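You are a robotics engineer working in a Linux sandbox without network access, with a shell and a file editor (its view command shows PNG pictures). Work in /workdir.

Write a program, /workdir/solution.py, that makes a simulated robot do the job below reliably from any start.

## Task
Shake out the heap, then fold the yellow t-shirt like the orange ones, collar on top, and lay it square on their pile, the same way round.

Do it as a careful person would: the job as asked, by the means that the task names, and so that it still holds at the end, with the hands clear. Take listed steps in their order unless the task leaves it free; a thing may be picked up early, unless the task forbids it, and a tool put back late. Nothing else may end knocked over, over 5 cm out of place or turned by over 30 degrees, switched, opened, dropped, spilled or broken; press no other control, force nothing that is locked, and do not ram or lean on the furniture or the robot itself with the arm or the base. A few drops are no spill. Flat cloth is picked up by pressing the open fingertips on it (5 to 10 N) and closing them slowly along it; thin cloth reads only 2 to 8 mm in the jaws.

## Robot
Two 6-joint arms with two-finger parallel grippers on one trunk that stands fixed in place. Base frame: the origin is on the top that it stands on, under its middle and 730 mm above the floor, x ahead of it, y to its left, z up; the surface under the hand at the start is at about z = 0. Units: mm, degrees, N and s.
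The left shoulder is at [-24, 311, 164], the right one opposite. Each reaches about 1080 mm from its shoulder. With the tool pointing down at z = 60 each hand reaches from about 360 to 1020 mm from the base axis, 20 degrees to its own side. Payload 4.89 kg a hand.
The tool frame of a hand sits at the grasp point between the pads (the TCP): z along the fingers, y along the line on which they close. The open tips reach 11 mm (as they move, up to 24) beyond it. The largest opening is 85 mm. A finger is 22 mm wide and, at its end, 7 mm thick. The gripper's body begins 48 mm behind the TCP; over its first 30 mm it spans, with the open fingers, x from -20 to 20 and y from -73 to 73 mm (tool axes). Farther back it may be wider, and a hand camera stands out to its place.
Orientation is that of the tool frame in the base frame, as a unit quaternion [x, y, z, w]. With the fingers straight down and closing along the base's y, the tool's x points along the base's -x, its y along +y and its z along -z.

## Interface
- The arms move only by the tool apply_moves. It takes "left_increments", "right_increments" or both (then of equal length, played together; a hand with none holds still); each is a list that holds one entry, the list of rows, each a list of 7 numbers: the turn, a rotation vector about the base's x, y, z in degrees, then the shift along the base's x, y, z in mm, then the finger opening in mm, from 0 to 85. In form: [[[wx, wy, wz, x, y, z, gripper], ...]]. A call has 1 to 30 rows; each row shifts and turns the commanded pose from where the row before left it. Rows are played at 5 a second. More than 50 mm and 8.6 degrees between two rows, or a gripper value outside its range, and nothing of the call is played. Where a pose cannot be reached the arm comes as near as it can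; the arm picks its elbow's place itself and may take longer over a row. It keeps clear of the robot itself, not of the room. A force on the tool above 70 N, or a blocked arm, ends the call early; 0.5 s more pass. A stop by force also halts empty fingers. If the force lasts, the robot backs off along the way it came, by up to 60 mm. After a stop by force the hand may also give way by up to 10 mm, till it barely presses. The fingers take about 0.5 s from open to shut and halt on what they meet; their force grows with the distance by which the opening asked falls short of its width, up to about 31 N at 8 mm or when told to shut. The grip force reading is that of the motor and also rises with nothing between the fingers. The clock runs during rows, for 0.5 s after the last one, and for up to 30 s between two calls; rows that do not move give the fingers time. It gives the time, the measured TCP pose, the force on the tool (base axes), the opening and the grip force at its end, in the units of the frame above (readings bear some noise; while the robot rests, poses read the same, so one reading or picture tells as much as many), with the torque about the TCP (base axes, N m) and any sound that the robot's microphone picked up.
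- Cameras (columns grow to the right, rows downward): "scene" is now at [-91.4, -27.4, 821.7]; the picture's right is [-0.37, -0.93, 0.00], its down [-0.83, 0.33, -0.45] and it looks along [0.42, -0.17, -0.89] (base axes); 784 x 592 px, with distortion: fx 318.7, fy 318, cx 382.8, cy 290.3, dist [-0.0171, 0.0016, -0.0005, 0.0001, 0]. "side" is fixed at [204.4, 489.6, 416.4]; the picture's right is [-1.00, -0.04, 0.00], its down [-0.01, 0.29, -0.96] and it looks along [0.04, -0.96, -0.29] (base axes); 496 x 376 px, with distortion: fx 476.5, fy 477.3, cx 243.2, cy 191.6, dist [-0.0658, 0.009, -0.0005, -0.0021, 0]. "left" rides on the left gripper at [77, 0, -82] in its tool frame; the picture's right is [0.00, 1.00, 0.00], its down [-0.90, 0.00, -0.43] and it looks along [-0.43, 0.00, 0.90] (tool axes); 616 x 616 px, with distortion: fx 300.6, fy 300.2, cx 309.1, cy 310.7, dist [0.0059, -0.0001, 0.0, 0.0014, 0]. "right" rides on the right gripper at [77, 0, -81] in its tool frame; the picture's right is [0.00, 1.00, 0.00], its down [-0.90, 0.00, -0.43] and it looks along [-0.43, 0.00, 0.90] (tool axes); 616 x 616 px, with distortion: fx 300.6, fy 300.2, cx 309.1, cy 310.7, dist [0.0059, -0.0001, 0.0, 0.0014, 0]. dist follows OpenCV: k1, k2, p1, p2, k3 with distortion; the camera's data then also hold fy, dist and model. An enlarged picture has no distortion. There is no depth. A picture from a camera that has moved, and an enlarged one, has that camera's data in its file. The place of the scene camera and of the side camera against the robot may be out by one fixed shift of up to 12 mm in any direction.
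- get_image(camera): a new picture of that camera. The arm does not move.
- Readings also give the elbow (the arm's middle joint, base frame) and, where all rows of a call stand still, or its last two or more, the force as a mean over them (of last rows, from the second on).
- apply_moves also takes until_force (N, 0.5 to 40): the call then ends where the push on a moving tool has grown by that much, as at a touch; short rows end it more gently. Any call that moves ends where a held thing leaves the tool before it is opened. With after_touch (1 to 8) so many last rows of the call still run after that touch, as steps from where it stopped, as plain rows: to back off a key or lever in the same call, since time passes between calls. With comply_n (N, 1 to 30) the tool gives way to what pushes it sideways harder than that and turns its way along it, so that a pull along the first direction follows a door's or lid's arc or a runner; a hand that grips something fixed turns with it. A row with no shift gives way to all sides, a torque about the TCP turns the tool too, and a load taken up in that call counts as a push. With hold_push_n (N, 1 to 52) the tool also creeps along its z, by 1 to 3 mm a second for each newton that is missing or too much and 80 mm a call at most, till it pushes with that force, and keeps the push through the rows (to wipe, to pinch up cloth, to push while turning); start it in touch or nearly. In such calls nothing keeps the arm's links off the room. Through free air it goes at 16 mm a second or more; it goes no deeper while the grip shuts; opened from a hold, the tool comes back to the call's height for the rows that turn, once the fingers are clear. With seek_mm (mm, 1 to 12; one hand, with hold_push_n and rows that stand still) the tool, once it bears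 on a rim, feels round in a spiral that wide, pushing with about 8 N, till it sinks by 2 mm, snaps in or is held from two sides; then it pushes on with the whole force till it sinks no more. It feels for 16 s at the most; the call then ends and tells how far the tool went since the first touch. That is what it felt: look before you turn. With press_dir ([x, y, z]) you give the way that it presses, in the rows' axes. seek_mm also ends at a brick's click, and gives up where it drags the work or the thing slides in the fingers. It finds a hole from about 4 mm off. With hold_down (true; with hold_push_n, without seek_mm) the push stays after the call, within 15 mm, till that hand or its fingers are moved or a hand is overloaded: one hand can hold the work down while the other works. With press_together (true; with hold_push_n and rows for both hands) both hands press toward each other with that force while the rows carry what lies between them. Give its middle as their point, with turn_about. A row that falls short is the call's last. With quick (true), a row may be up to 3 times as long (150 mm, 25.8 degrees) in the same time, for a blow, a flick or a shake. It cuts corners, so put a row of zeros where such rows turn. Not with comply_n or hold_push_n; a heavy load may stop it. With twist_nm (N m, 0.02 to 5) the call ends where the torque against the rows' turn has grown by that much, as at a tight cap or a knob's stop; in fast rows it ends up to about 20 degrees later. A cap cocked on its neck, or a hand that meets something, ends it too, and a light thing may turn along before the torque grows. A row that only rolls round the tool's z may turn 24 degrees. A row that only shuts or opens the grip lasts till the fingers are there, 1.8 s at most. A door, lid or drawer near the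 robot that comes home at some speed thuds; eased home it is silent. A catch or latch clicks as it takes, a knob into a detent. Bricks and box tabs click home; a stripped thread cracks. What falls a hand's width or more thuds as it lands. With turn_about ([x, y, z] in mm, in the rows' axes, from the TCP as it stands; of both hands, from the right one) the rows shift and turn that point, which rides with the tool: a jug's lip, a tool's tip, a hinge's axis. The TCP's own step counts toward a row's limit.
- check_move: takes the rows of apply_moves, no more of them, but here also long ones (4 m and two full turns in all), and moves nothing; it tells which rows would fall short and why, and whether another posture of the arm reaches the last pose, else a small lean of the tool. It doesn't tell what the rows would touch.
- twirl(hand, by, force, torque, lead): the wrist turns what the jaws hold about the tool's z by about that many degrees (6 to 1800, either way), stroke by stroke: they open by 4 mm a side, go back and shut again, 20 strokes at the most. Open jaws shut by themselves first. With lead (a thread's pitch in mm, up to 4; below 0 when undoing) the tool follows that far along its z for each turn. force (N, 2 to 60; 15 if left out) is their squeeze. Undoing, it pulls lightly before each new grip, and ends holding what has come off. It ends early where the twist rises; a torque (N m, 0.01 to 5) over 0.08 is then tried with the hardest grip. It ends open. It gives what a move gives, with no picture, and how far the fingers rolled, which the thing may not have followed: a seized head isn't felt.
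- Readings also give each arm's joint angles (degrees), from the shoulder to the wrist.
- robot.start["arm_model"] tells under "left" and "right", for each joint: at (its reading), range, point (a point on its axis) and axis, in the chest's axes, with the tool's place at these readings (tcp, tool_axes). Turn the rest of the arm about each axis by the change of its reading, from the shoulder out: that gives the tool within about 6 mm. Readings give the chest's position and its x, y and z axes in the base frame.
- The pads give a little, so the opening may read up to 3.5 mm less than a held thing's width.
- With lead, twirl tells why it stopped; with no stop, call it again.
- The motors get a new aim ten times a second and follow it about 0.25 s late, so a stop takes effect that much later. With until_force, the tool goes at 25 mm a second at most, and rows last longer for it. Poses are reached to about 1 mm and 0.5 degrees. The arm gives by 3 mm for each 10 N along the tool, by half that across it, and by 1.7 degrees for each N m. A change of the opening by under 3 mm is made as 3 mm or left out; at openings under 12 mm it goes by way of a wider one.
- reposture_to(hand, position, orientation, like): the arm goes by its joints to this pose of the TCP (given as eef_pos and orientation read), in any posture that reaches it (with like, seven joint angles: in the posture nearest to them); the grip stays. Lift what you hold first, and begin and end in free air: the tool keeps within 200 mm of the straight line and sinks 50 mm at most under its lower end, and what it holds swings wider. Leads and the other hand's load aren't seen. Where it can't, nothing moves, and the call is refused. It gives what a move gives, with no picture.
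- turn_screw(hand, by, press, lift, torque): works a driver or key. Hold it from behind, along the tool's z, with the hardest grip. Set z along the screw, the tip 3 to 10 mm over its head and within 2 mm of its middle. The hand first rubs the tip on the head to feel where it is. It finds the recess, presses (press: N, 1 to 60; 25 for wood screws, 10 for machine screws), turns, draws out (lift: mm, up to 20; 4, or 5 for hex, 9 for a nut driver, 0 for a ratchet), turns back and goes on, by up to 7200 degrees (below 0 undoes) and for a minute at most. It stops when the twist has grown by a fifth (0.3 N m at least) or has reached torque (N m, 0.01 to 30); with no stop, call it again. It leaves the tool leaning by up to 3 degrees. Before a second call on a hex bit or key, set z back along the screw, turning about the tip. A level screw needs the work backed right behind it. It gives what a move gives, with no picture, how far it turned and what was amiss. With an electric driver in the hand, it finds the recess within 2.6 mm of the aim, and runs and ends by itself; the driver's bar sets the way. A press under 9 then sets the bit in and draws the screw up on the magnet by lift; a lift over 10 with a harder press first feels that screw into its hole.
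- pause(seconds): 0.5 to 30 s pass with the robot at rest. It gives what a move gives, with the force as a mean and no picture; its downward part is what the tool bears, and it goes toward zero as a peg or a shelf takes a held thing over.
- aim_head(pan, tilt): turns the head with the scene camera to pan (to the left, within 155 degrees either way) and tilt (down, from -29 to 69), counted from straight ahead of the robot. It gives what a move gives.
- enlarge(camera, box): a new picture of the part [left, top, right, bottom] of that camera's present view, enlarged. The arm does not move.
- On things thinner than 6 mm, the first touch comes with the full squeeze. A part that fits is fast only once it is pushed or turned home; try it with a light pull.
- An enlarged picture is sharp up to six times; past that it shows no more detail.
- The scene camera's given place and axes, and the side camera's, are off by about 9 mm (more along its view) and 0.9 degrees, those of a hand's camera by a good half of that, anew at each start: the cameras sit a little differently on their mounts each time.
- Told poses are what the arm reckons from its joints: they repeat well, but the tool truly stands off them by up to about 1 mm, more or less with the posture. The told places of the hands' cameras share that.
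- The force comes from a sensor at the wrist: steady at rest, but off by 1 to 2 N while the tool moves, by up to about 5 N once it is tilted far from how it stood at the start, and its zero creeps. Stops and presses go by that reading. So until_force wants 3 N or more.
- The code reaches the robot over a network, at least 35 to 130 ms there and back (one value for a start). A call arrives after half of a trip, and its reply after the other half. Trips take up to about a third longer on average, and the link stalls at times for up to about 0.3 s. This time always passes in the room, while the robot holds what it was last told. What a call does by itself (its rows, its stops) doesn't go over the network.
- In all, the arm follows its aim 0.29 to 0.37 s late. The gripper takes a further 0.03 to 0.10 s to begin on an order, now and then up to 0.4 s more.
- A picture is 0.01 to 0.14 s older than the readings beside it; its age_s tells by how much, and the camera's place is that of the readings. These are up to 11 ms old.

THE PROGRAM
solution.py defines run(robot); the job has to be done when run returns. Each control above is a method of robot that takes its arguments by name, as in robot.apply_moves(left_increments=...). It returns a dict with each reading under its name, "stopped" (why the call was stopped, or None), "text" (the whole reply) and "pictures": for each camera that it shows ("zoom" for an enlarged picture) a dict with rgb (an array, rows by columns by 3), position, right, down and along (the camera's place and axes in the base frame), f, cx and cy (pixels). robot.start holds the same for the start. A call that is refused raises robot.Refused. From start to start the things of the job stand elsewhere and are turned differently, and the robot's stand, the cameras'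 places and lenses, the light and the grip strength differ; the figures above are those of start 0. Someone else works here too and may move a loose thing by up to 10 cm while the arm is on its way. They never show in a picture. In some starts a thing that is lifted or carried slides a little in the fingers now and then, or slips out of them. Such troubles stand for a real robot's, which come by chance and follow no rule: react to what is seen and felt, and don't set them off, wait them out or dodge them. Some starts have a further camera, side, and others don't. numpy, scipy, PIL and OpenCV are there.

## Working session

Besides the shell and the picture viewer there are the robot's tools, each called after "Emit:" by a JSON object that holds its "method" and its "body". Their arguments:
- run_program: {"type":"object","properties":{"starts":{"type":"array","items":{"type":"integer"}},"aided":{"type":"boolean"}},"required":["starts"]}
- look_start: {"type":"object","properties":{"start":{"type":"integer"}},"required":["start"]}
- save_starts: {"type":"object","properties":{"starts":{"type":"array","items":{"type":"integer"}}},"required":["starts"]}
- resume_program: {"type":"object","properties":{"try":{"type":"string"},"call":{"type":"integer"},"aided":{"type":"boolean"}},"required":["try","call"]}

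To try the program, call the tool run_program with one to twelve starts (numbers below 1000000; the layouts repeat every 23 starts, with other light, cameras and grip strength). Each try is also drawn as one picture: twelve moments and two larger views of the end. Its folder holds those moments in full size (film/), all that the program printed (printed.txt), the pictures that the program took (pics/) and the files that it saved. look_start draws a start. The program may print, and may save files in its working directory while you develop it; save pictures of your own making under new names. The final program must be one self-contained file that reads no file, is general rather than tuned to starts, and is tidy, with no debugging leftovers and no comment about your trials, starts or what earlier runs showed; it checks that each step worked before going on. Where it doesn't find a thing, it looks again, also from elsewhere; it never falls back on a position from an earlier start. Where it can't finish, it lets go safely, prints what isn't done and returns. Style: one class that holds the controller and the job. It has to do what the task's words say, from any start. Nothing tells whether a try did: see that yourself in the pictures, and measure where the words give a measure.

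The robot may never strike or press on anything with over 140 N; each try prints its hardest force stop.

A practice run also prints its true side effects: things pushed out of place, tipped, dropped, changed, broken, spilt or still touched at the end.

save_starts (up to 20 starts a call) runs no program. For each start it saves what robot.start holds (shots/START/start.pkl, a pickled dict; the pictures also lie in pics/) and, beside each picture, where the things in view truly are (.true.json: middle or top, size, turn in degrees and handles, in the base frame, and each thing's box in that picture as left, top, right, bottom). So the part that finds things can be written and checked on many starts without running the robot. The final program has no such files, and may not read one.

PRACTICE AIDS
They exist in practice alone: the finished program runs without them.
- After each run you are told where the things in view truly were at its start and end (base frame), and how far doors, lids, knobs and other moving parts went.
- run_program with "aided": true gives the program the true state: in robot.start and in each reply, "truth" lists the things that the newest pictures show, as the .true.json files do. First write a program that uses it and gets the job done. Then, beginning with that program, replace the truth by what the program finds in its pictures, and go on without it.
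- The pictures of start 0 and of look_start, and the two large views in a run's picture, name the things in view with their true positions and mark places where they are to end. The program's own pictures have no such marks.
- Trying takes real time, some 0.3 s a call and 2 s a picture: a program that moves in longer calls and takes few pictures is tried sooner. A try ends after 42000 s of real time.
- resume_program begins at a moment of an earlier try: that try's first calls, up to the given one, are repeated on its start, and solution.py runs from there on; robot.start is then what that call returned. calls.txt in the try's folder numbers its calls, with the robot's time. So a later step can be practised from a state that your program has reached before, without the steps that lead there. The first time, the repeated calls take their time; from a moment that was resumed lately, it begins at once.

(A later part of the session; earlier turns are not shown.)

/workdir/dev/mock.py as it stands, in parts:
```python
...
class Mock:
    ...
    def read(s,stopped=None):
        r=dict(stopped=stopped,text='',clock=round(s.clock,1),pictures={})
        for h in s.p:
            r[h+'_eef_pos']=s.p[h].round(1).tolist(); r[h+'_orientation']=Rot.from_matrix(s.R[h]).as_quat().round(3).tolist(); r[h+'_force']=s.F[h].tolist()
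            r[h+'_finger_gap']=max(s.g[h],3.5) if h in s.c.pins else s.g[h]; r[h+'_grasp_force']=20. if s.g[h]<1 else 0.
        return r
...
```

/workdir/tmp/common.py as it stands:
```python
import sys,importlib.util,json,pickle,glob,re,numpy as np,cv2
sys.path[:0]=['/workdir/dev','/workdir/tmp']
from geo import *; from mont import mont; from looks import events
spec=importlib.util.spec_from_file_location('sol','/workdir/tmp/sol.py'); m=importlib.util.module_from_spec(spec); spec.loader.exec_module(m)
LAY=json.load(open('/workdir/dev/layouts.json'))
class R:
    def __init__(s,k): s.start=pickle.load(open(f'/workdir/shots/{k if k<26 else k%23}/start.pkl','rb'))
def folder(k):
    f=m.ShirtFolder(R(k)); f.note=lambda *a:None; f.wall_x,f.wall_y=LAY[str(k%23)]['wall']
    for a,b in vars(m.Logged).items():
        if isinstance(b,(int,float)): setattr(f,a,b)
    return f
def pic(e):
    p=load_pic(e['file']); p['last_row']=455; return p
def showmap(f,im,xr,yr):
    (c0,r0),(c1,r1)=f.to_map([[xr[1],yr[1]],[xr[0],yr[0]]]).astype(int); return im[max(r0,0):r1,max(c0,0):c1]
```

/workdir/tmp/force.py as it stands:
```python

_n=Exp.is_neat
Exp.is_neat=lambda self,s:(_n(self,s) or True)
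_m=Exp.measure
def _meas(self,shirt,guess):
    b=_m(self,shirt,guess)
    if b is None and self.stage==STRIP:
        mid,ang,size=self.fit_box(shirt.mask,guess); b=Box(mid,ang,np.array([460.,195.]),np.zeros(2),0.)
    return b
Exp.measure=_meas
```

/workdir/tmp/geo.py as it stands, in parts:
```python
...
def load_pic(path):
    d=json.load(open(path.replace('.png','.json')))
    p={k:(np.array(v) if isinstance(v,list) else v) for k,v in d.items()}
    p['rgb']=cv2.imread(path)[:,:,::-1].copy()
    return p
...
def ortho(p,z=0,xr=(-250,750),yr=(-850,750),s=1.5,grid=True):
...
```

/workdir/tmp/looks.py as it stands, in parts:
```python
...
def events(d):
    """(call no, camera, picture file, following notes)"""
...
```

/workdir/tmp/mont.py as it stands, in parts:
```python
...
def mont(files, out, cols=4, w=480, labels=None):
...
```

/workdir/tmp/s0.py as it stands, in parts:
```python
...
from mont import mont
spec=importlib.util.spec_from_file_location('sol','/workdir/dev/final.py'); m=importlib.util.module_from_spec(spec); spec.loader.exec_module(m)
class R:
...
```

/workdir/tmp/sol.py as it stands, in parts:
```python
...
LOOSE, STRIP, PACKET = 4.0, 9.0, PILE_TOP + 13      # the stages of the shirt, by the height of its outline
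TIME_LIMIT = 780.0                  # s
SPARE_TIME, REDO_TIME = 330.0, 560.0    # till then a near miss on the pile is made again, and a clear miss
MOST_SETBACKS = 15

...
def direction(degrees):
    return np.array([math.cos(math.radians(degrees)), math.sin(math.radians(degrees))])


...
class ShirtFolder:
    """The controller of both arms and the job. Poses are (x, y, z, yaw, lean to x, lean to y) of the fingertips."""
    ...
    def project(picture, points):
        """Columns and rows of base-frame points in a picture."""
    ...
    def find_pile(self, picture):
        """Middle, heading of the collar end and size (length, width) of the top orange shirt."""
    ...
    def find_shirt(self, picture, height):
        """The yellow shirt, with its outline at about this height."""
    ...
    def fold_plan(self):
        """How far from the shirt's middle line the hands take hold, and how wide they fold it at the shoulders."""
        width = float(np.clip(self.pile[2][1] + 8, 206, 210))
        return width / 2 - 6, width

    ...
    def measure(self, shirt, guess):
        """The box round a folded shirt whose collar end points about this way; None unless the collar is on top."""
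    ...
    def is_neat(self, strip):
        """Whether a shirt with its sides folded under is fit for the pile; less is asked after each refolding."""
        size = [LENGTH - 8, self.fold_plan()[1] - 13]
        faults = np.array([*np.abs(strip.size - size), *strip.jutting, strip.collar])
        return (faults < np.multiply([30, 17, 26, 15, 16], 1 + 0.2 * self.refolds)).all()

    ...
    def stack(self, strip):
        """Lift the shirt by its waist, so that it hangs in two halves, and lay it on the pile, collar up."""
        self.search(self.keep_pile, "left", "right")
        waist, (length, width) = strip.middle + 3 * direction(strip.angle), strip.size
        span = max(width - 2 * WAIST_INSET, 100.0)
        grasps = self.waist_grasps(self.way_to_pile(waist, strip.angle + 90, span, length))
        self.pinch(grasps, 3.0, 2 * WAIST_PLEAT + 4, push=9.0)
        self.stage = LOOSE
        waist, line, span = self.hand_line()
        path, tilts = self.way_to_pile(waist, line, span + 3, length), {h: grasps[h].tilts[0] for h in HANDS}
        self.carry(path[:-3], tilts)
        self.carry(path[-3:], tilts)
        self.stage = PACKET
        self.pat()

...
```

View /workdir/tmp/m1.png

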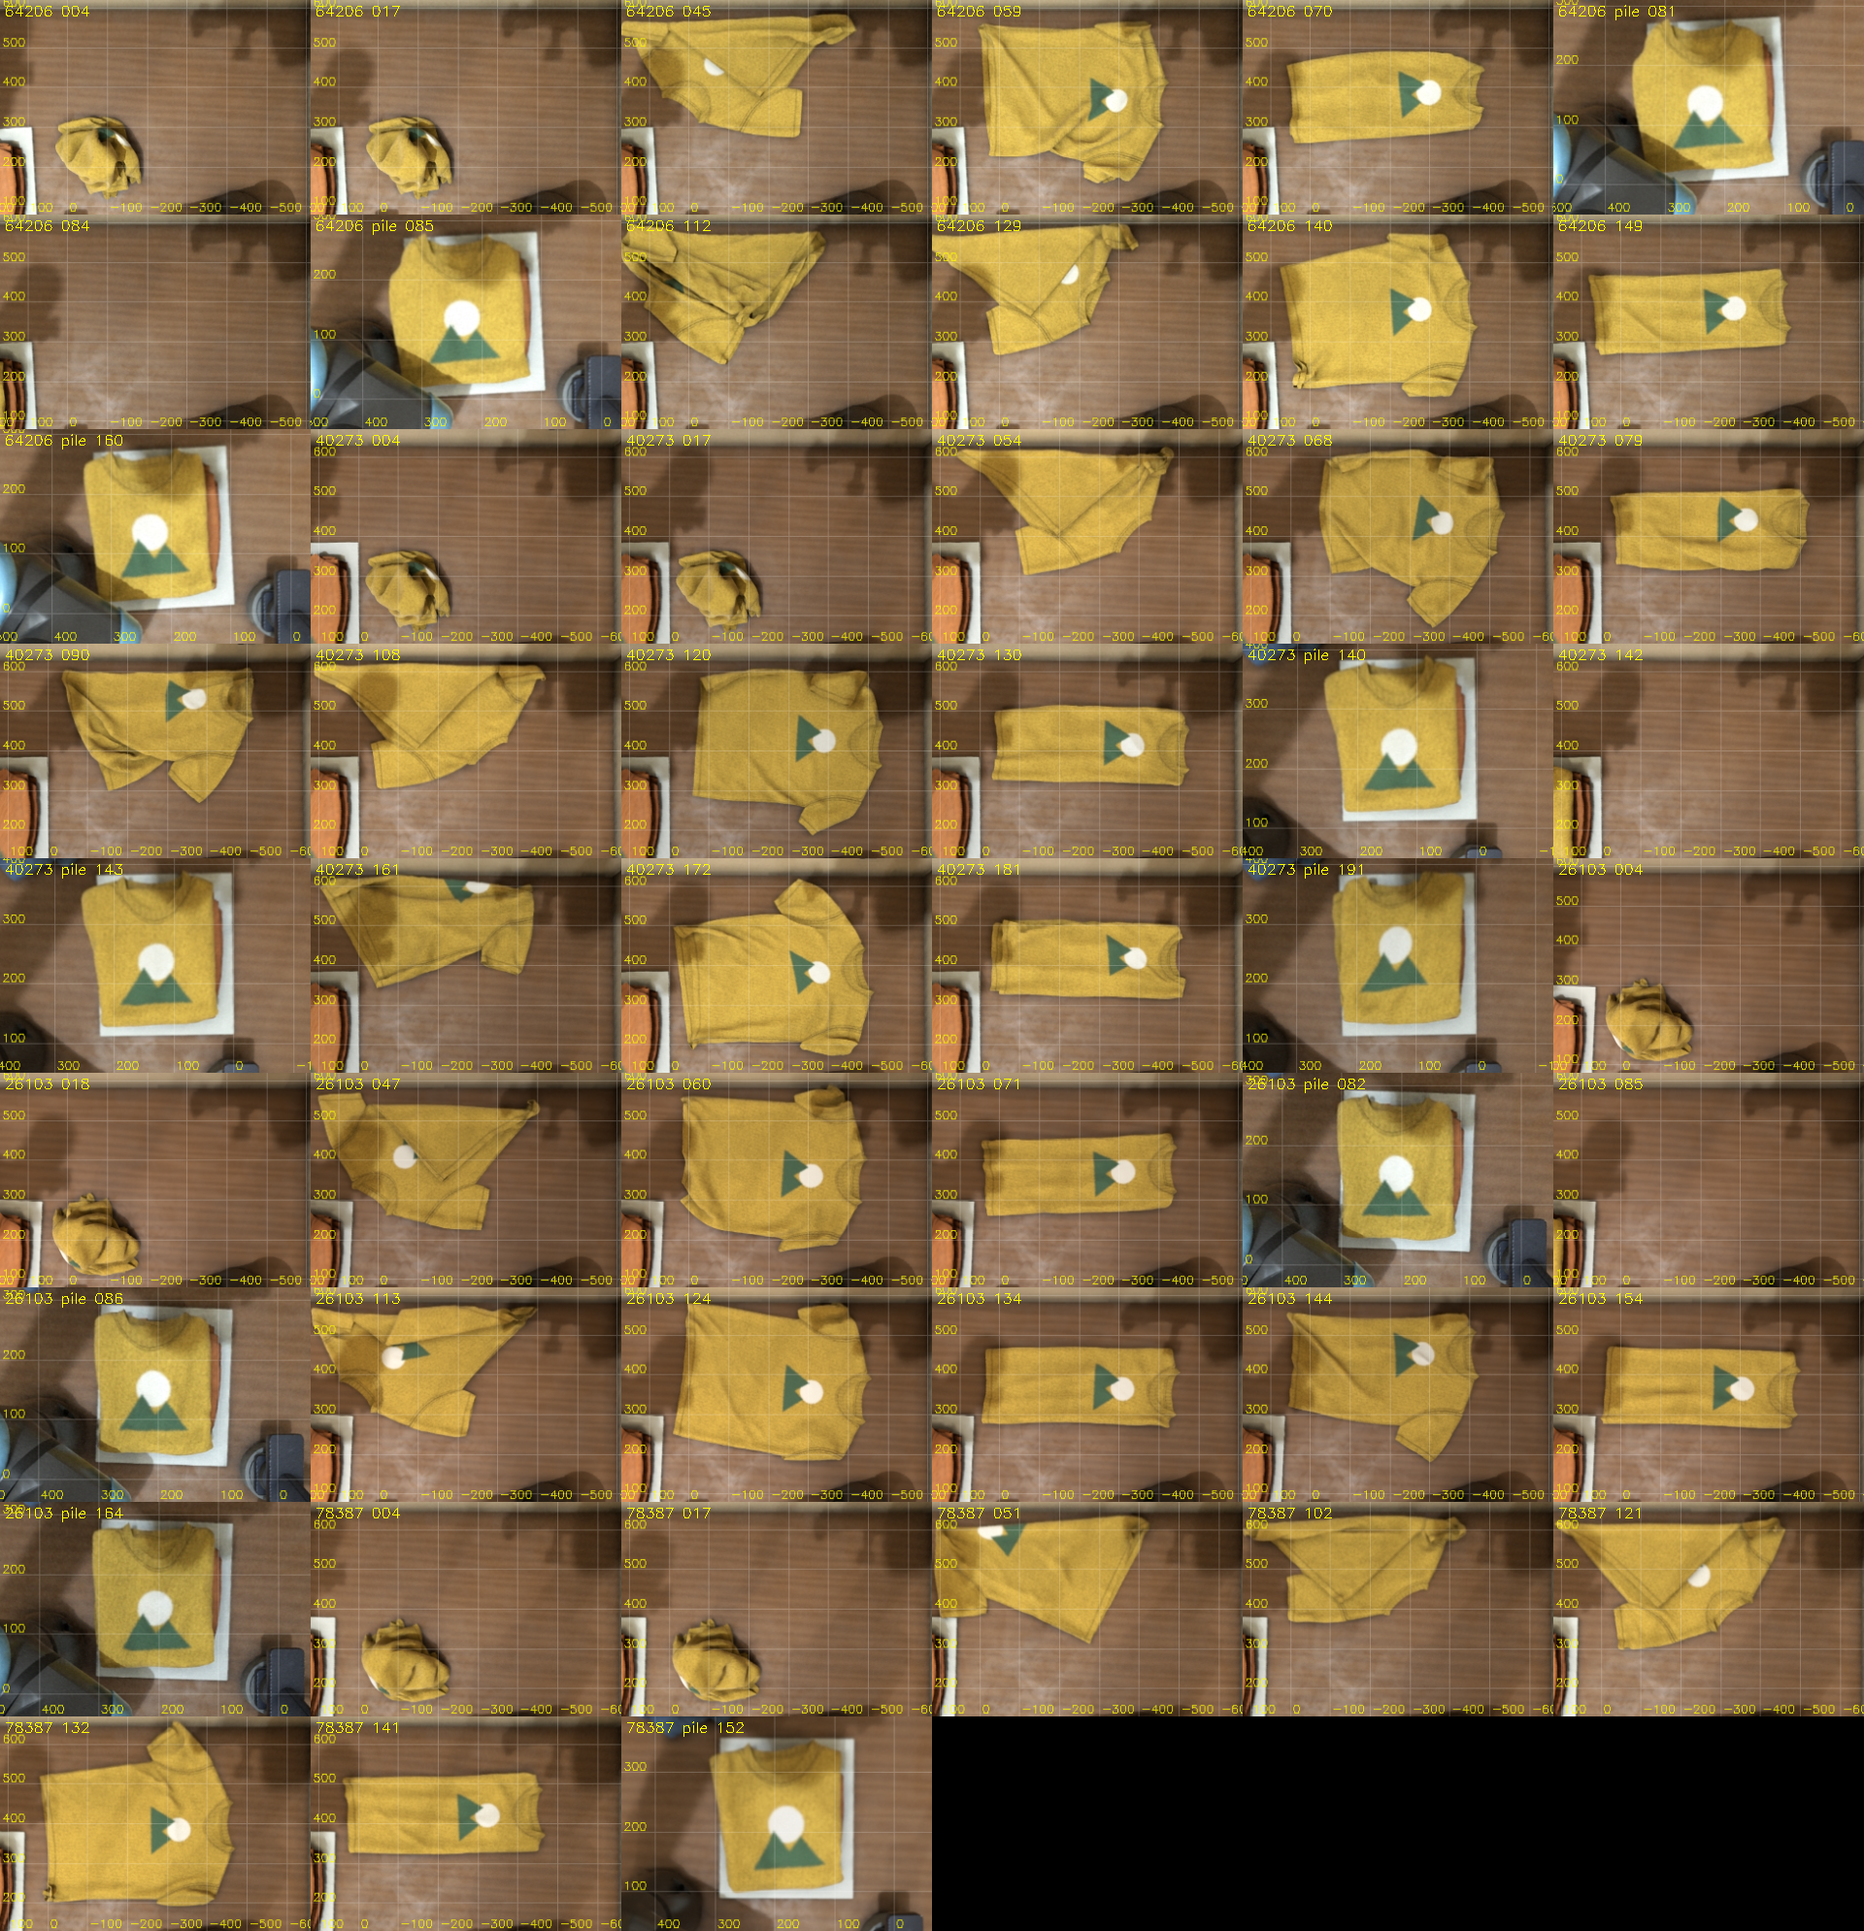

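```bash
cd /workdir; python3 tmp/a24.py 024 | grep -E "stack|free|pat" | cut -c1-110; python3 tmp/a24.py 025 | grep -E "stack|laid|hang|pat" | cut -c1-110; grep -m1 "yellow" <(tac runs/025_start57/log.txt) | cut -c1-1200
cat > tmp/v25.py <<'EOF'
"""side views of patted packets"""
from common import *
ims=[];lab=[]
for d in sorted(glob.glob('/workdir/runs/025_*')):
    ev=events(d); log=open(d+'/log.txt').read().split('\n')
    after=[int(re.match(r'#(\d+)',log[i+1]).group(1)) for i,l in enumerate(log) if l=='after pat']
    for e in ev:
        if e['cam']=='side' and e['n']-1 in after:
            T=[json.loads(x.strip()[6:]) for x in e['notes'] if x.strip().startswith('truth')]
            y=[t for t in (T[0] if T else []) if 'yellow' in t['name']]
            if not y: continue
            p=load_pic(e['file']); u,v=m.ShirtFolder.project(p,np.array(y[0]['centre'],float))
            ims.append(cv2.resize(cv2.getRectSubPix(p['rgb'],(260,170),(float(u),float(v))),None,fx=2.4,fy=2.4,interpolation=cv2.INTER_CUBIC)[:,:,::-1].copy()); lab.append(d[-7:]+' top %d'%y[0]['top_z'])
print(len(ims))
if ims: mont(ims,'/workdir/tmp/m1.png',3,620,lab)
EOF
cd tmp; python3 v25.py
```

```text
024_start1013 stack 193.7 22.0 12.0
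   free    across -115 89 w 204 along -121 110 top 96 hem [-100, 4] neck [111, -30] C [(-121, -91, 77), (102, 
   pat     across -115 92 w 207 along -124 110 top 96 hem [-100, 4] neck [111, -30] C [(-124, -92, 71), (102, 
024_start12033 stack 170.8 32.0 5.0
   free    across -126 88 w 214 along -119 108 top 83 hem [-77, 39] neck [105, -16] C [(-107, -102, 61), (96, 
   pat     across -126 90 w 216 along -121 108 top 80 hem [-77, 39] neck [105, -16] C [(-109, -102, 56), (96, 
024_start2050 stack 175.8 32.0 5.0
   free    across -119 116 w 235 along -120 97 top 83 hem [-18, 70] neck [108, -5] C [(-120, 84, 75), (-114, -
   pat     across -118 116 w 234 along -122 97 top 83 hem [-18, 70] neck [108, -5] C [(-122, 87, 63), (-117, -
024_start47 stack 330.1 32.0 5.0
   free    across -125 95 w 220 along -118 107 top 84 hem [-76, 36] neck [115, -13] C [(-118, -99, 66), (89, -
   pat     across -125 97 w 222 along -119 107 top 84 hem [-76, 36] neck [115, -13] C [(-119, -99, 62), (89, -
024_start5071 stack 242.2 32.0 5.0
   free    across -115 94 w 209 along -121 96 top 106 hem [-64, 62] neck [113, -25] C [(-116, 94, 66), (-121, 
   pat     across -115 96 w 211 along -122 96 top 106 hem [-64, 62] neck [113, -25] C [(-116, 96, 60), (-122, 
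024_start52 stack 142.8 32.0 12.0
   free    across -117 108 w 225 along -115 111 top 86 hem [-29, 54] neck [104, -5] C [(-110, 94, 69), (-115, 
   pat     across -117 108 w 225 along -117 111 top 86 hem [-29, 54] neck [104, -5] C [(-112, 95, 63), (-117, 
024_start54 stack 118.9 32.0 5.0
   free    across -128 120 w 248 along -118 91 top 89 hem [-46, 79] neck [108, -6] C [(-118, -94, 73), (91, -1
   pat     across -129 120 w 249 along -121 91 top 80 hem [-46, 79] neck [108, -6] C [(-119, -96, 67), (91, -1
024_start54 stack 287.0 22.0 12.0
   free    across -124 109 w 233 along -117 105 top 84 hem [-47, 72] neck [108, -11] C [(-114, -105, 71), (93,
   pat     across -124 109 w 233 along -120 105 top 82 hem [-47, 72] neck [108, -11] C [(-118, -106, 65), (93,
024_start6085 stack 152.4 32.0 5.0
   free    across -105 93 w 198 along -123 102 top 82 hem [-77, 38] neck [105, -8] C [(-120, 76, 65), (-123, -
   pat     across -105 93 w 198 along -126 102 top 82 hem [-77, 38] neck [105, -8] C [(-121, 80, 65), (-126, -
024_start6085 stack 319.3 22.0 12.0
   free    across -102 118 w 220 along -120 94 top 82 hem [-56, 86] neck [105, 4] C [(-117, 84, 65), (-120, -9
   pat     across -102 118 w 220 along -122 94 top 82 hem [-56, 86] neck [105, 4] C [(-120, 85, 65), (-122, -9
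024_start63 stack 119.5 32.0 5.0
   free    across -103 106 w 209 along -106 114 top 88 hem [-37, 63] neck [126, 0] C [(-106, -91, 62), (114, -
   pat     across -103 114 w 217 along -110 114 top 81 hem [-37, 63] neck [126, 0] C [(-109, -91, 66), (114, -
024_start63 stack 245.0 22.0 12.0
   free    across -113 114 w 227 along -113 106 top 84 hem [-44, 63] neck [124, 2] C [(-113, -84, 73), (106, -
   pat     across -113 114 w 227 along -114 106 top 83 hem [-44, 63] neck [124, 2] C [(-114, -86, 55), (106, -
024_start64 stack 183.9 32.0 5.0
   free    across -111 92 w 203 along -113 117 top 86 hem [-97, 42] neck [112, -12] C [(-113, -98, 57), (107, 
   pat     across -111 94 w 205 along -115 117 top 83 hem [-97, 42] neck [112, -12] C [(-115, -99, 67), (107, 
024_start66 stack 142.0 22.0 5.0
   free    across -124 118 w 242 along -111 101 top 85 hem [-78, 87] neck [106, 7] C [(-104, 92, 58), (-111, -
   pat     across -124 118 w 242 along -117 101 top 82 hem [-78, 87] neck [106, 7] C [(-117, 87, 65), (-115, -
024_start66 stack 320.6 32.0 12.0
   free    across -103 111 w 214 along -116 104 top 86 hem [-29, 58] neck [112, 7] C [(-107, 94, 64), (-116, -
   pat     across -103 111 w 214 along -117 104 top 78 hem [-29, 58] neck [112, 7] C [(-115, 91, 64), (-117, -
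025_start55 stack 305.8 15.0 5.0
   hang    across -85 96 w 181 along 122 235 top 293 hem [-44, 56] neck [184, 12] C 
   pat     across -102 108 w 210 along -115 108 top 89 hem [-61, 55] neck [113, -1] C [(-111, 105, 65), (-115,
025_start57 stack 150.8 15.0 5.0
   hang    across -88 96 w 184 along 129 223 top 292 hem [-16, 64] neck [184, 12] C 
   pat     across -94 119 w 213 along -114 112 top 94 hem [-31, 68] neck [116, 8] C [(-114, 90, 71), (-109, -9
025_start57 stack 308.5 22.0 -3.0
   hang    across -98 92 w 190 along 111 233 top 294 hem [-24, 20] neck [186, -1] C 
   pat     across -118 108 w 226 along -113 101 top 85 hem [-28, 24] neck [111, -5] C [(-107, 108, 79), (-113,
025_start59 stack 231.8 22.0 -3.0
   hang    across -98 111 w 209 along 116 231 top 295 hem [-71, 74] neck [215, 19] C 
   pat     across -122 109 w 231 along -108 112 top 87 hem [-81, 88] neck [116, 8] C [(-108, 108, 59), (-107, 
025_start67 stack 174.8 22.0 -3.0
   hang    across -86 91 w 177 along 114 232 top 294 hem [-63, 21] neck [186, 5] C 
   pat     across -99 100 w 199 along -114 110 top 88 hem [-89, 34] neck [114, -10] C [(-114, -90, 64), (106, 
025_start68 stack 229.0 22.0 -3.0
   hang    across -100 81 w 181 along 121 229 top 297 hem [-14, 54] neck [195, -4] C 
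   pat     across -101 116 w 217 along -115 107 top 83 hem [-33, 77] neck [115, -2] C [(-115, 98, 66), (-115, 
025_start69 stack 212.9 22.0 -3.0
   hang    across -72 83 w 155 along 109 220 top 296 hem [-19, 56] neck [169, 8] C 
   pat     across -99 99 w 198 along -123 112 top 84 hem [-23, 61] neck [109, -3] C [(-108, 99, 57), (-123, -9
025_start71 stack 267.3 22.0 -3.0
   hang    across -97 89 w 186 along 96 210 top 293 hem [-73, 62] neck [192, -1] C 
   pat     across -110 98 w 208 along -116 110 top 87 hem [-91, 56] neck [105, -8] C [(-110, 98, 66), (-116, -
025_start96 stack 157.6 22.0 -3.0
   hang    across -82 89 w 171 along 122 215 top 292 hem [-40, 15] neck [204, -3] C 
   pat     across -90 95 w 185 along -115 118 top 82 hem [-48, 21] neck [115, -6] C [(-115, -90, 62), (118, -8
025_start96 stack 304.0 15.0 5.0
   hang    across -92 88 w 180 along 123 227 top 293 hem [-62, 49] neck [188, 2] C 
   pat     across -111 100 w 211 along -117 106 top 87 hem [-95, 45] neck [107, -18] C [(-117, -108, 63), (93,
   truth [{"name":"yellow t-shirt","centre":[133.0,213.0,61.0],"corners":[[24.0,308.0,79.0],[32.0,105.0,57.0],[243.0,97.0,49.0],[231.0,323.0,58.0]],"top_z":85.0,"own_corners":[[234.0,239.0,63.0],[245.0,187.0,59.0],[199.0,222.0,69.0],[176.0,237.0,56.0]],"lies_open":0.28,"neck":[249.0,211.0,53.0]},{"name":"folded orange t-shirt","centre":[138.0,208.0,37.0],"size":[215.0,244.0,21.0],"yaw":-86.0,"tilt":0,"foot_top_z":[27.0,47.0]},{"name":"folded orange t-shirt","centre":[139.0,202.0,16.0],"size":[215.0,244.0,21.0],"yaw":-89.0,"tilt":0,"foot_top_z":[4.0,28.0]}]
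10
```

View /workdir/tmp/m1.png

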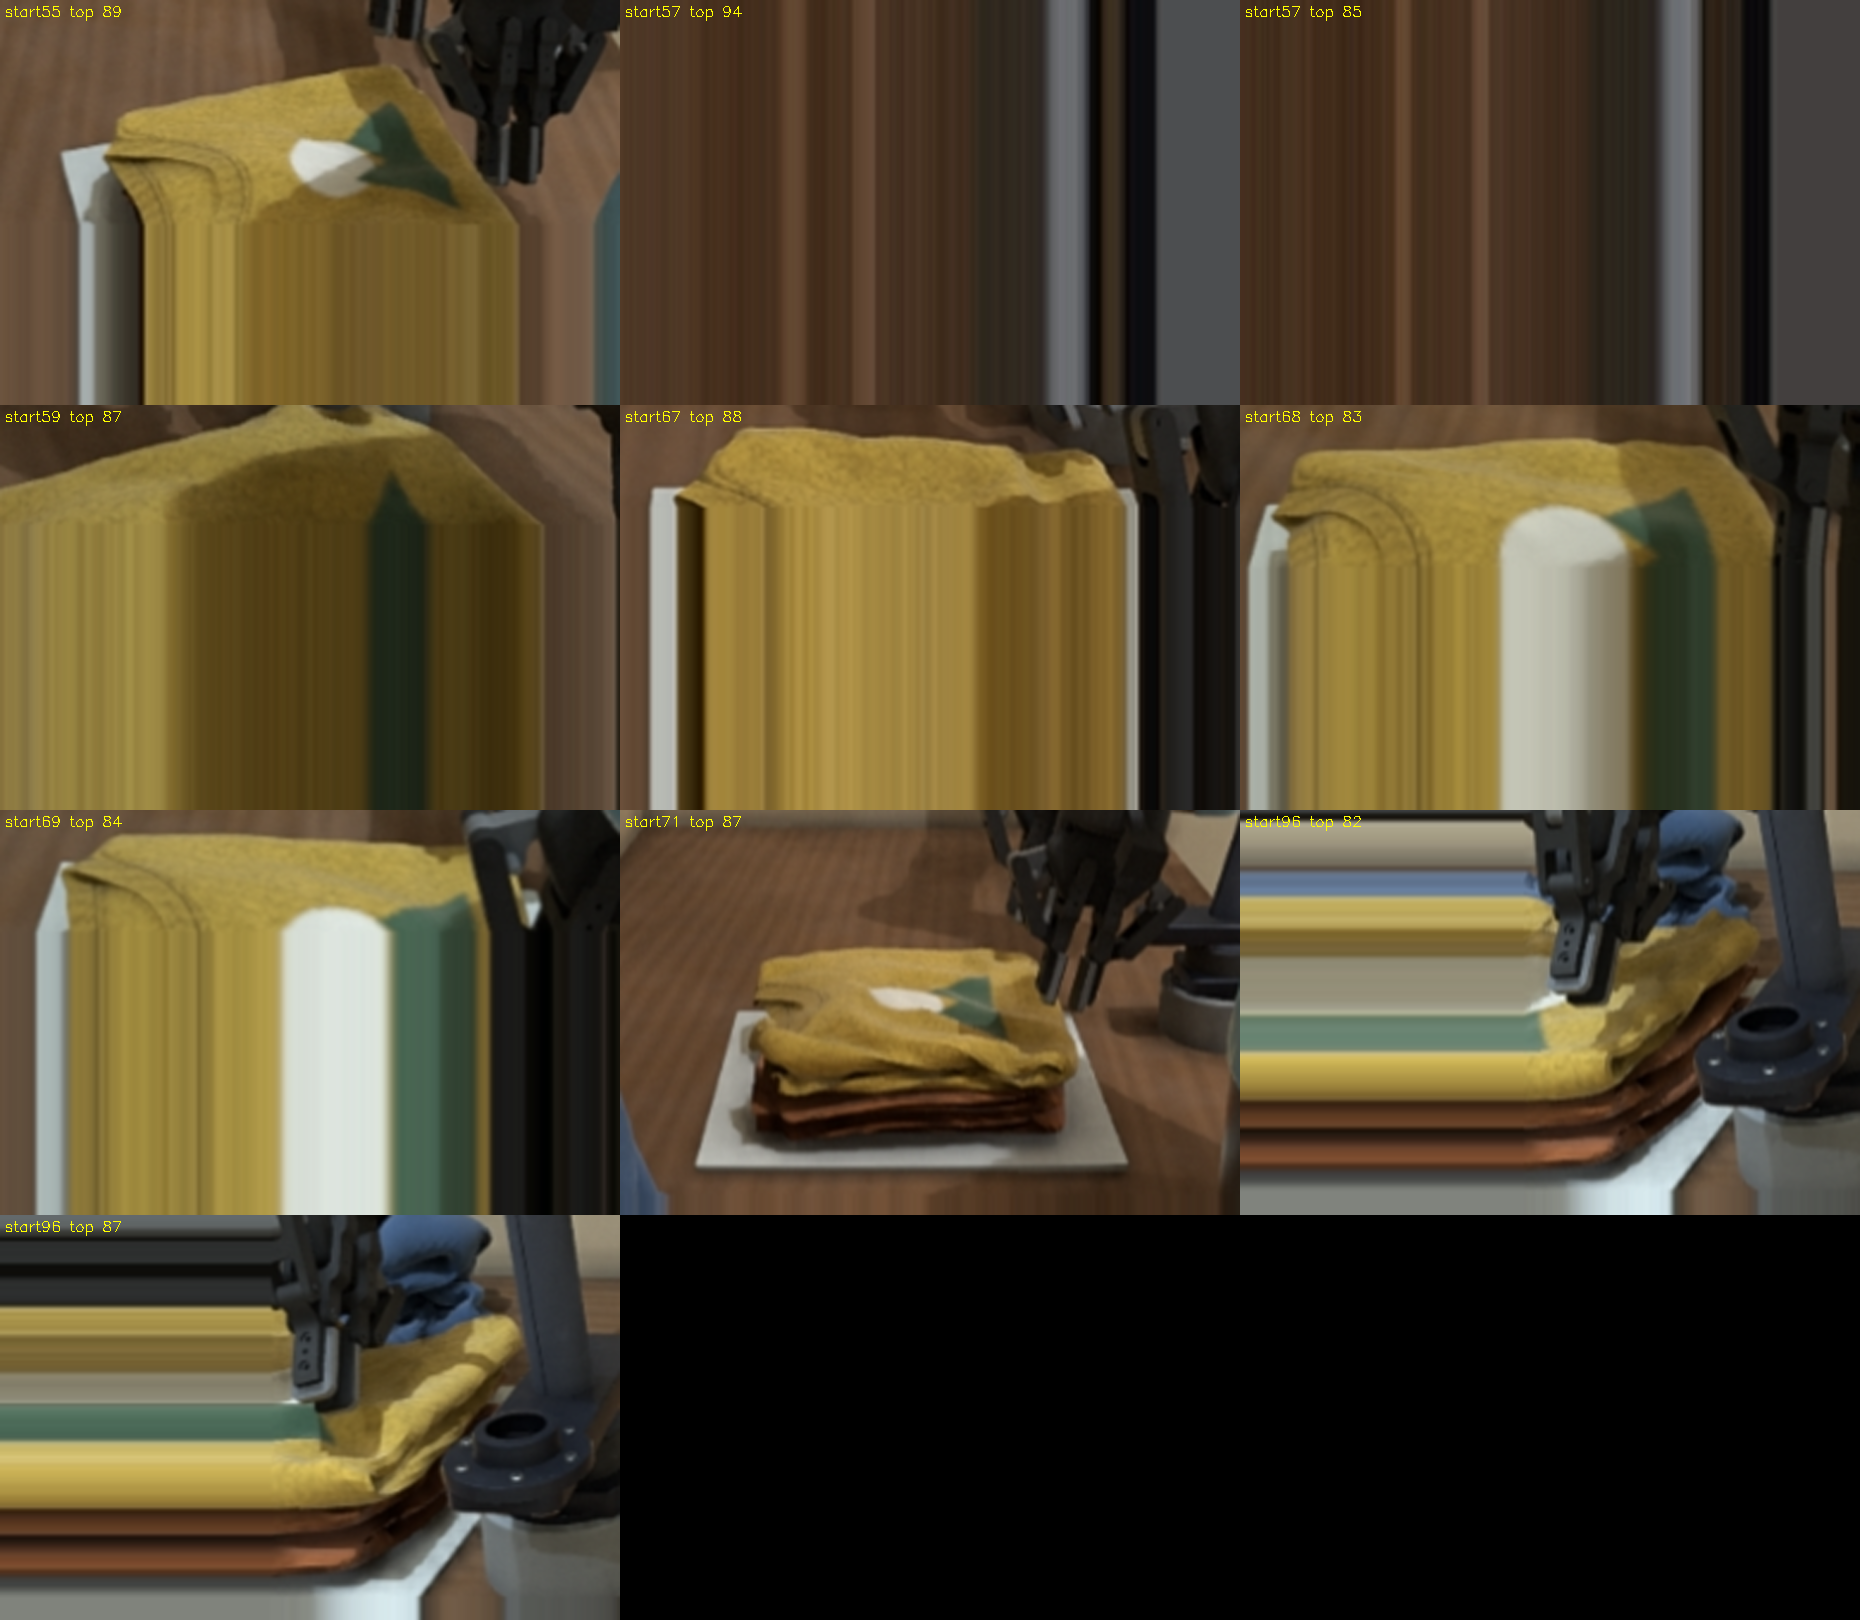

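```bash
cd /workdir/tmp; cat > s26.py <<'EOF'
"""strips of an unaided run, measured as the program does"""
from common import *
run=sys.argv[1]; ims=[];lab=[]
for d in sorted(glob.glob(f'/workdir/runs/{run}_*')):
    k=int(d.split('start')[1]); f=m.ShirtFolder(R(k)); wx,wy=f.wall_x,f.wall_y=LAY[str(k%23)]['wall']
    F=[x for x in sorted(glob.glob(d+'/pics/*.png')) if '/000_' not in x and 'scene' not in x]
    for i,x in enumerate(F):
        p=load_pic(x); pos=p['position']; p['last_row']=455
        if f.pile is None and 'left' in x and i>5: f.pile=f.find_pile(p)
        if 'right' in x and abs(pos[1]-wy-400)<30 and f.pile is not None:
            try: sh=f.find_shirt(p,9.)
            except m.Trouble: continue
            b=f.measure(sh,-90.)
            if b is None or b.size[0]<400 or b.size[1]>240 or b.jutting[1]>45: continue
            ok=f.is_neat(b); print(k,x[-13:-10],'pile',f.pile[2].round(),'plan',round(f.fold_plan()[1]),'strip',b.size.round(),'jut',b.jutting.round(),'collar',round(b.collar),ok)
            ims.append(ortho(p,4,(b.middle[0]-150,b.middle[0]+150),(b.middle[1]-280,b.middle[1]+280),1.2)); lab.append(f'{k} {ok}')
mont(ims,'/workdir/tmp/m1.png',4,480,lab)
EOF
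python3 s26.py 026
```

```text
25219 089 pile [225. 201.] plan 209 strip [478. 190.] jut [15.  8.] collar 2 True
26103 071 pile [221. 196.] plan 206 strip [467. 186.] jut [12.  5.] collar 6 True
26103 134 pile [221. 196.] plan 206 strip [469. 189.] jut [12.  9.] collar 17 False
26103 154 pile [221. 196.] plan 206 strip [470. 190.] jut [13.  3.] collar 7 True
31488 130 pile [223. 199.] plan 207 strip [473. 192.] jut [13.  9.] collar 1 True
35521 123 pile [224. 201.] plan 209 strip [476. 190.] jut [12.  7.] collar 12 True
40273 079 pile [224. 200.] plan 208 strip [472. 194.] jut [15.  6.] collar 17 False
40273 130 pile [224. 200.] plan 208 strip [473. 189.] jut [10.  6.] collar 8 True
40273 181 pile [224. 200.] plan 208 strip [466. 186.] jut [18.  3.] collar 8 True
48870 131 pile [219. 195.] plan 206 strip [471. 186.] jut [13.  5.] collar 3 True
49791 070 pile [222. 198.] plan 206 strip [475. 187.] jut [11.  9.] collar 4 True
54903 071 pile [226. 204.] plan 210 strip [469. 194.] jut [13.  6.] collar 6 True
64206 070 pile [222. 198.] plan 206 strip [466. 210.] jut [18.  6.] collar 1 True
64206 149 pile [222. 198.] plan 206 strip [474. 189.] jut [12. 12.] collar 3 True
65104 108 pile [222. 199.] plan 207 strip [471. 190.] jut [11.  5.] collar 6 True
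78387 141 pile [223. 200.] plan 208 strip [476. 193.] jut [13.  4.] collar 2 True
80552 145 pile [218. 196.] plan 206 strip [478. 187.] jut [21.  9.] collar 10 True
```

View /workdir/tmp/m1.png

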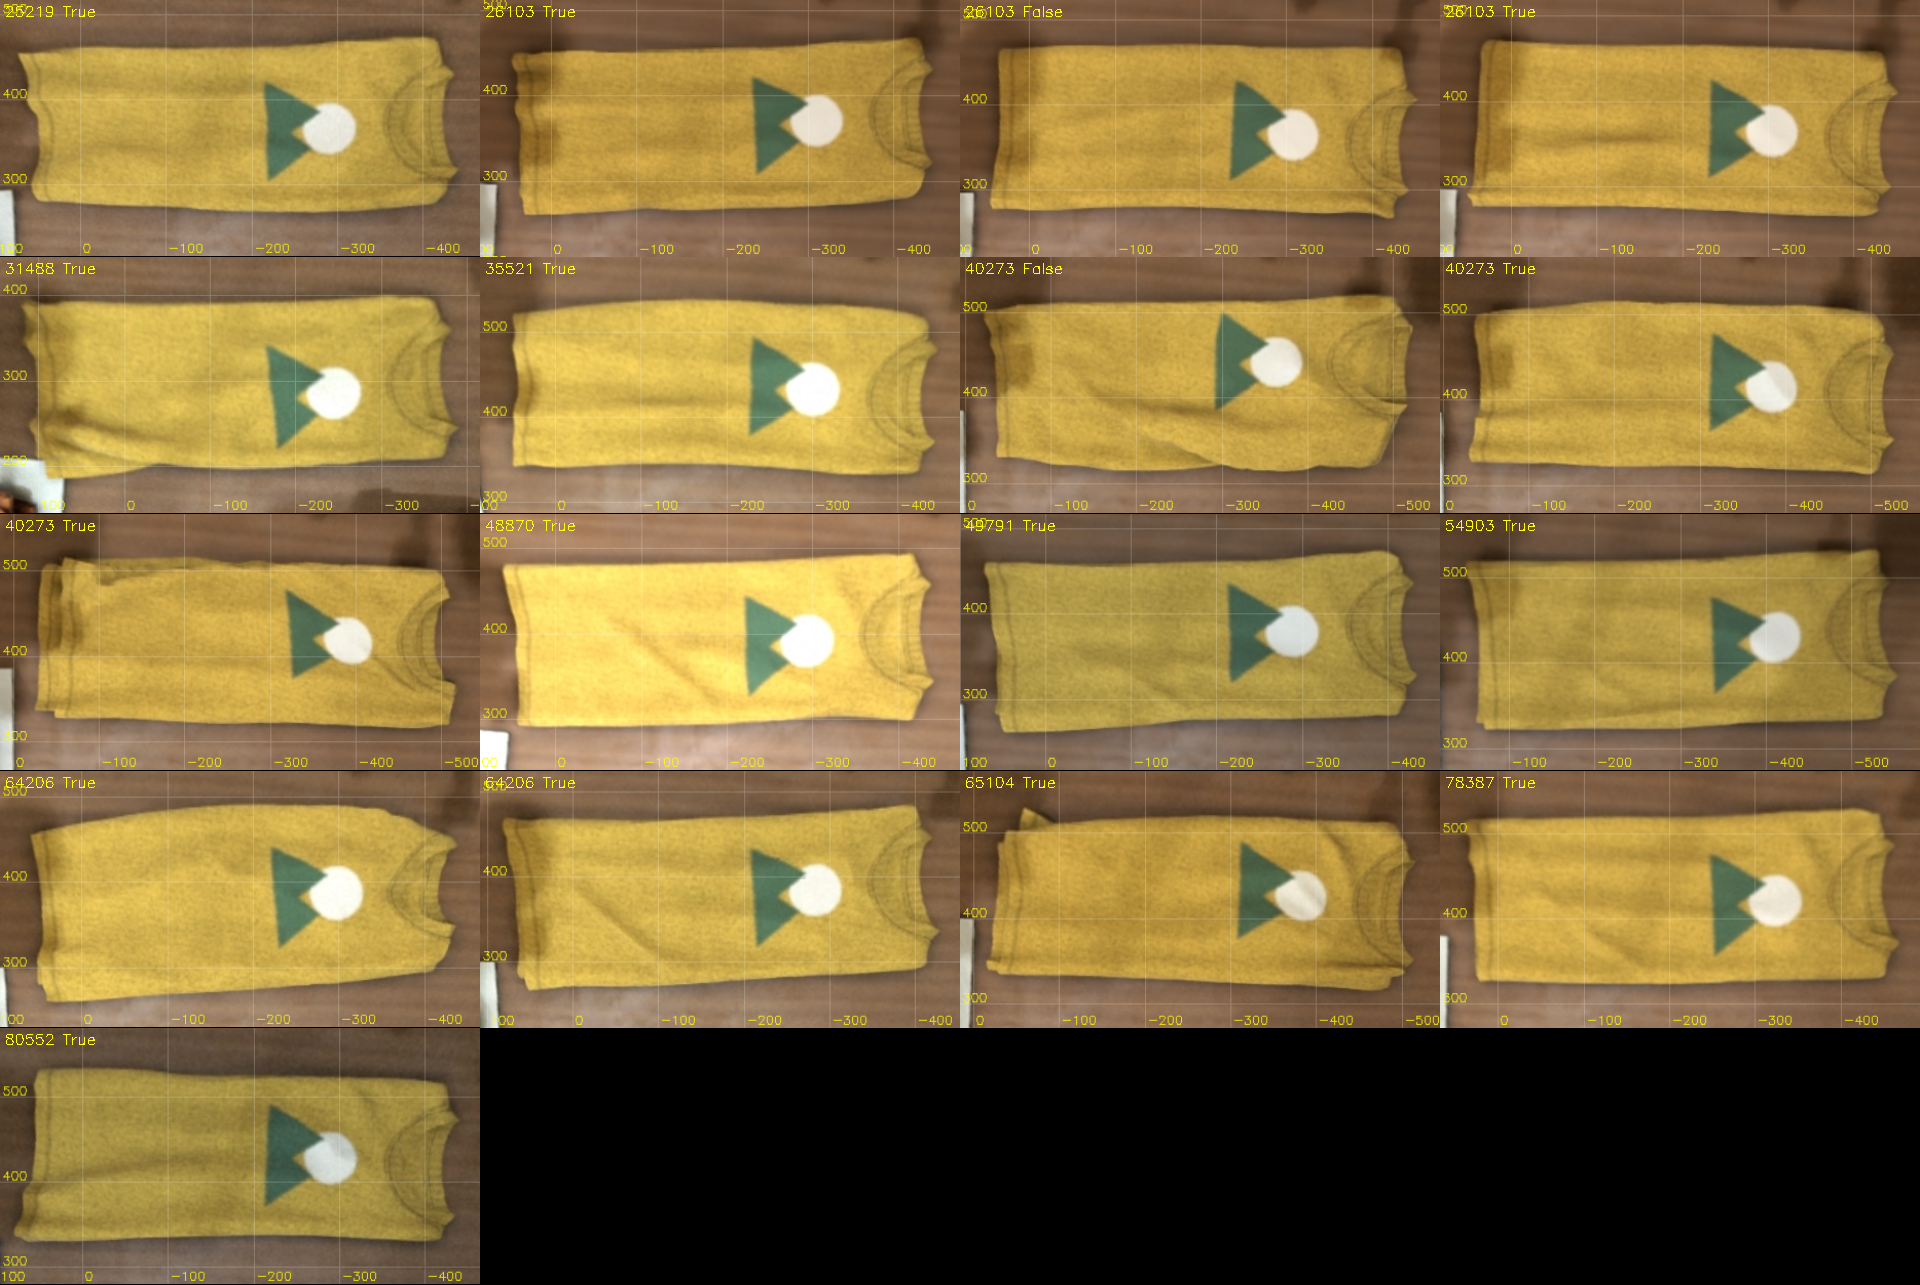

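```bash
cd /workdir; python3 - <<'EOF'
s=open('dev/final.py').read()
def rep(a,b):
    global s
    assert s.count(a)==1,(s.count(a),a)
    s=s.replace(a,b)
rep("np.clip(self.pile[2][1] + 8, 206, 210)","np.clip(self.pile[2][1] + 14, 212, 215)")
rep("self.fold_plan()[1] - 13]","self.fold_plan()[1] - 17]")
rep("np.multiply([30, 17, 26, 15, 16]","np.multiply([30, 14, 26, 15, 16]")
rep("waist, (length, width) = strip.middle + 3 * direction(strip.angle), strip.size","waist, (length, width) = strip.middle - direction(strip.angle), strip.size")
rep("""TIME_LIMIT = 780.0                  # s
SPARE_TIME, REDO_TIME = 330.0, 560.0    # till then a near miss on the pile is made again, and a clear miss
""","""SPARE_TIME = 430.0                  # s; till then even a near miss on the pile is taken off and folded again
REDO_TIME = 620.0                   # after this, a shirt on the pile is left there
TIME_LIMIT = 800.0
""")
open('dev/final.py','w').write(s)
EOF
diff dev/final_026.py dev/final.py; awk 'length>120' dev/final.py; python3 tmp/lay.py dev/final.py "[1,4,11,13,18,8,2]" | grep -E "layout|TROUBLE"
cp dev/final.py solution.py; cp dev/final.py dev/final_027.py
cat dev/final.py dev/w3.py > tmp/sol.py; cat tmp/sol.py tmp/force.py > tmp/solm.py; for k in 0 4; do python3 dev/runmock.py tmp/solm.py $k 2>&1 | tail -3 & done; wait; cp dev/final.py tmp/sol.py
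python3 -c "
import numpy as np
r=np.random.default_rng(27); L=r.permutation([4,5,7,8,10,12,15,16,17,20,22,13]); S=[int(23*r.integers(4000,9000)+l) for l in L]; print(S,[s%23 for s in S])"
```

```text
54,55c54,56
< TIME_LIMIT = 780.0                  # s
< SPARE_TIME, REDO_TIME = 330.0, 560.0    # till then a near miss on the pile is made again, and a clear miss
---
> SPARE_TIME = 430.0                  # s; till then even a near miss on the pile is taken off and folded again
> REDO_TIME = 620.0                   # after this, a shirt on the pile is left there
> TIME_LIMIT = 800.0
918c919
<         width = float(np.clip(self.pile[2][1] + 8, 206, 210))
---
>         width = float(np.clip(self.pile[2][1] + 14, 212, 215))
1032c1033
<         size = [LENGTH - 8, self.fold_plan()[1] - 13]
---
>         size = [LENGTH - 8, self.fold_plan()[1] - 17]
1034c1035
<         return (faults < np.multiply([30, 17, 26, 15, 16], 1 + 0.2 * self.refolds)).all()
---
>         return (faults < np.multiply([30, 14, 26, 15, 16], 1 + 0.2 * self.refolds)).all()
1079c1080
<         waist, (length, width) = strip.middle + 3 * direction(strip.angle), strip.size
---
>         waist, (length, width) = strip.middle - direction(strip.angle), strip.size
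layout 1 wall 500.0 pile 65 215 -2 gaps 19 11 22 5 15 pinch [[15, 0], [25, 0]]
layout 4 wall 500.0 pile 60 200 0 gaps 19 18 30 5 15 pinch [[15, 0], [20, 0]]
layout 11 wall 600.0 pile 135 210 3 gaps 10 24 25 5 15 pinch [[15, 0], [20, 0]]
layout 13 wall 600.0 pile 160 215 3 gaps 7 20 29 5 15 pinch [[15, 0], [20, 0]]
layout 18 wall 600.0 pile 140 210 0 gaps 9 24 24 5 15 pinch [[15, 0], [20, 0]]
layout 8 wall 650.0 pile 230.0 216.0 -4.0 gaps 19 31 27 5 15 pinch [[15, 0], [25, 0]]
layout 2 wall 650.0 pile 274.0 109.0 2.0 gaps 22 44 38 5 15 pinch [[5, 0], [10, 0]]
Going on from a fresh look: the shirt does not lie square on the pile.
cap 269.4
   real 25 clock 269
0 Going on from a fresh look: the shirt does not lie square on the pile.
cap 289.1
   real 27 clock 289
[93172, 195941, 114867, 128631, 125715, 205126, 200508, 126346, 138404, 166321, 112917, 137234] [22, 4, 5, 15, 20, 12, 17, 7, 13, 8, 10, 16]
```

```bash
cd /workdir; ls; ls runs | tail -5; cmp solution.py dev/final_027.py && echo same; wc solution.py; diff dev/final_026.py dev/final_027.py
```

```text
__pycache__
dev
pics
runs
shots
solution.py
start0
tmp
026_start54903
026_start64206
026_start65104
026_start78387
026_start80552
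same
 1206  8536 68645 solution.py
54,55c54,56
< TIME_LIMIT = 780.0                  # s
< SPARE_TIME, REDO_TIME = 330.0, 560.0    # till then a near miss on the pile is made again, and a clear miss
---
> SPARE_TIME = 430.0                  # s; till then even a near miss on the pile is taken off and folded again
> REDO_TIME = 620.0                   # after this, a shirt on the pile is left there
> TIME_LIMIT = 800.0
918c919
<         width = float(np.clip(self.pile[2][1] + 8, 206, 210))
---
>         width = float(np.clip(self.pile[2][1] + 14, 212, 215))
1032c1033
<         size = [LENGTH - 8, self.fold_plan()[1] - 13]
---
>         size = [LENGTH - 8, self.fold_plan()[1] - 17]
1034c1035
<         return (faults < np.multiply([30, 17, 26, 15, 16], 1 + 0.2 * self.refolds)).all()
---
>         return (faults < np.multiply([30, 14, 26, 15, 16], 1 + 0.2 * self.refolds)).all()
1079c1080
<         waist, (length, width) = strip.middle + 3 * direction(strip.angle), strip.size
---
>         waist, (length, width) = strip.middle - direction(strip.angle), strip.size
```

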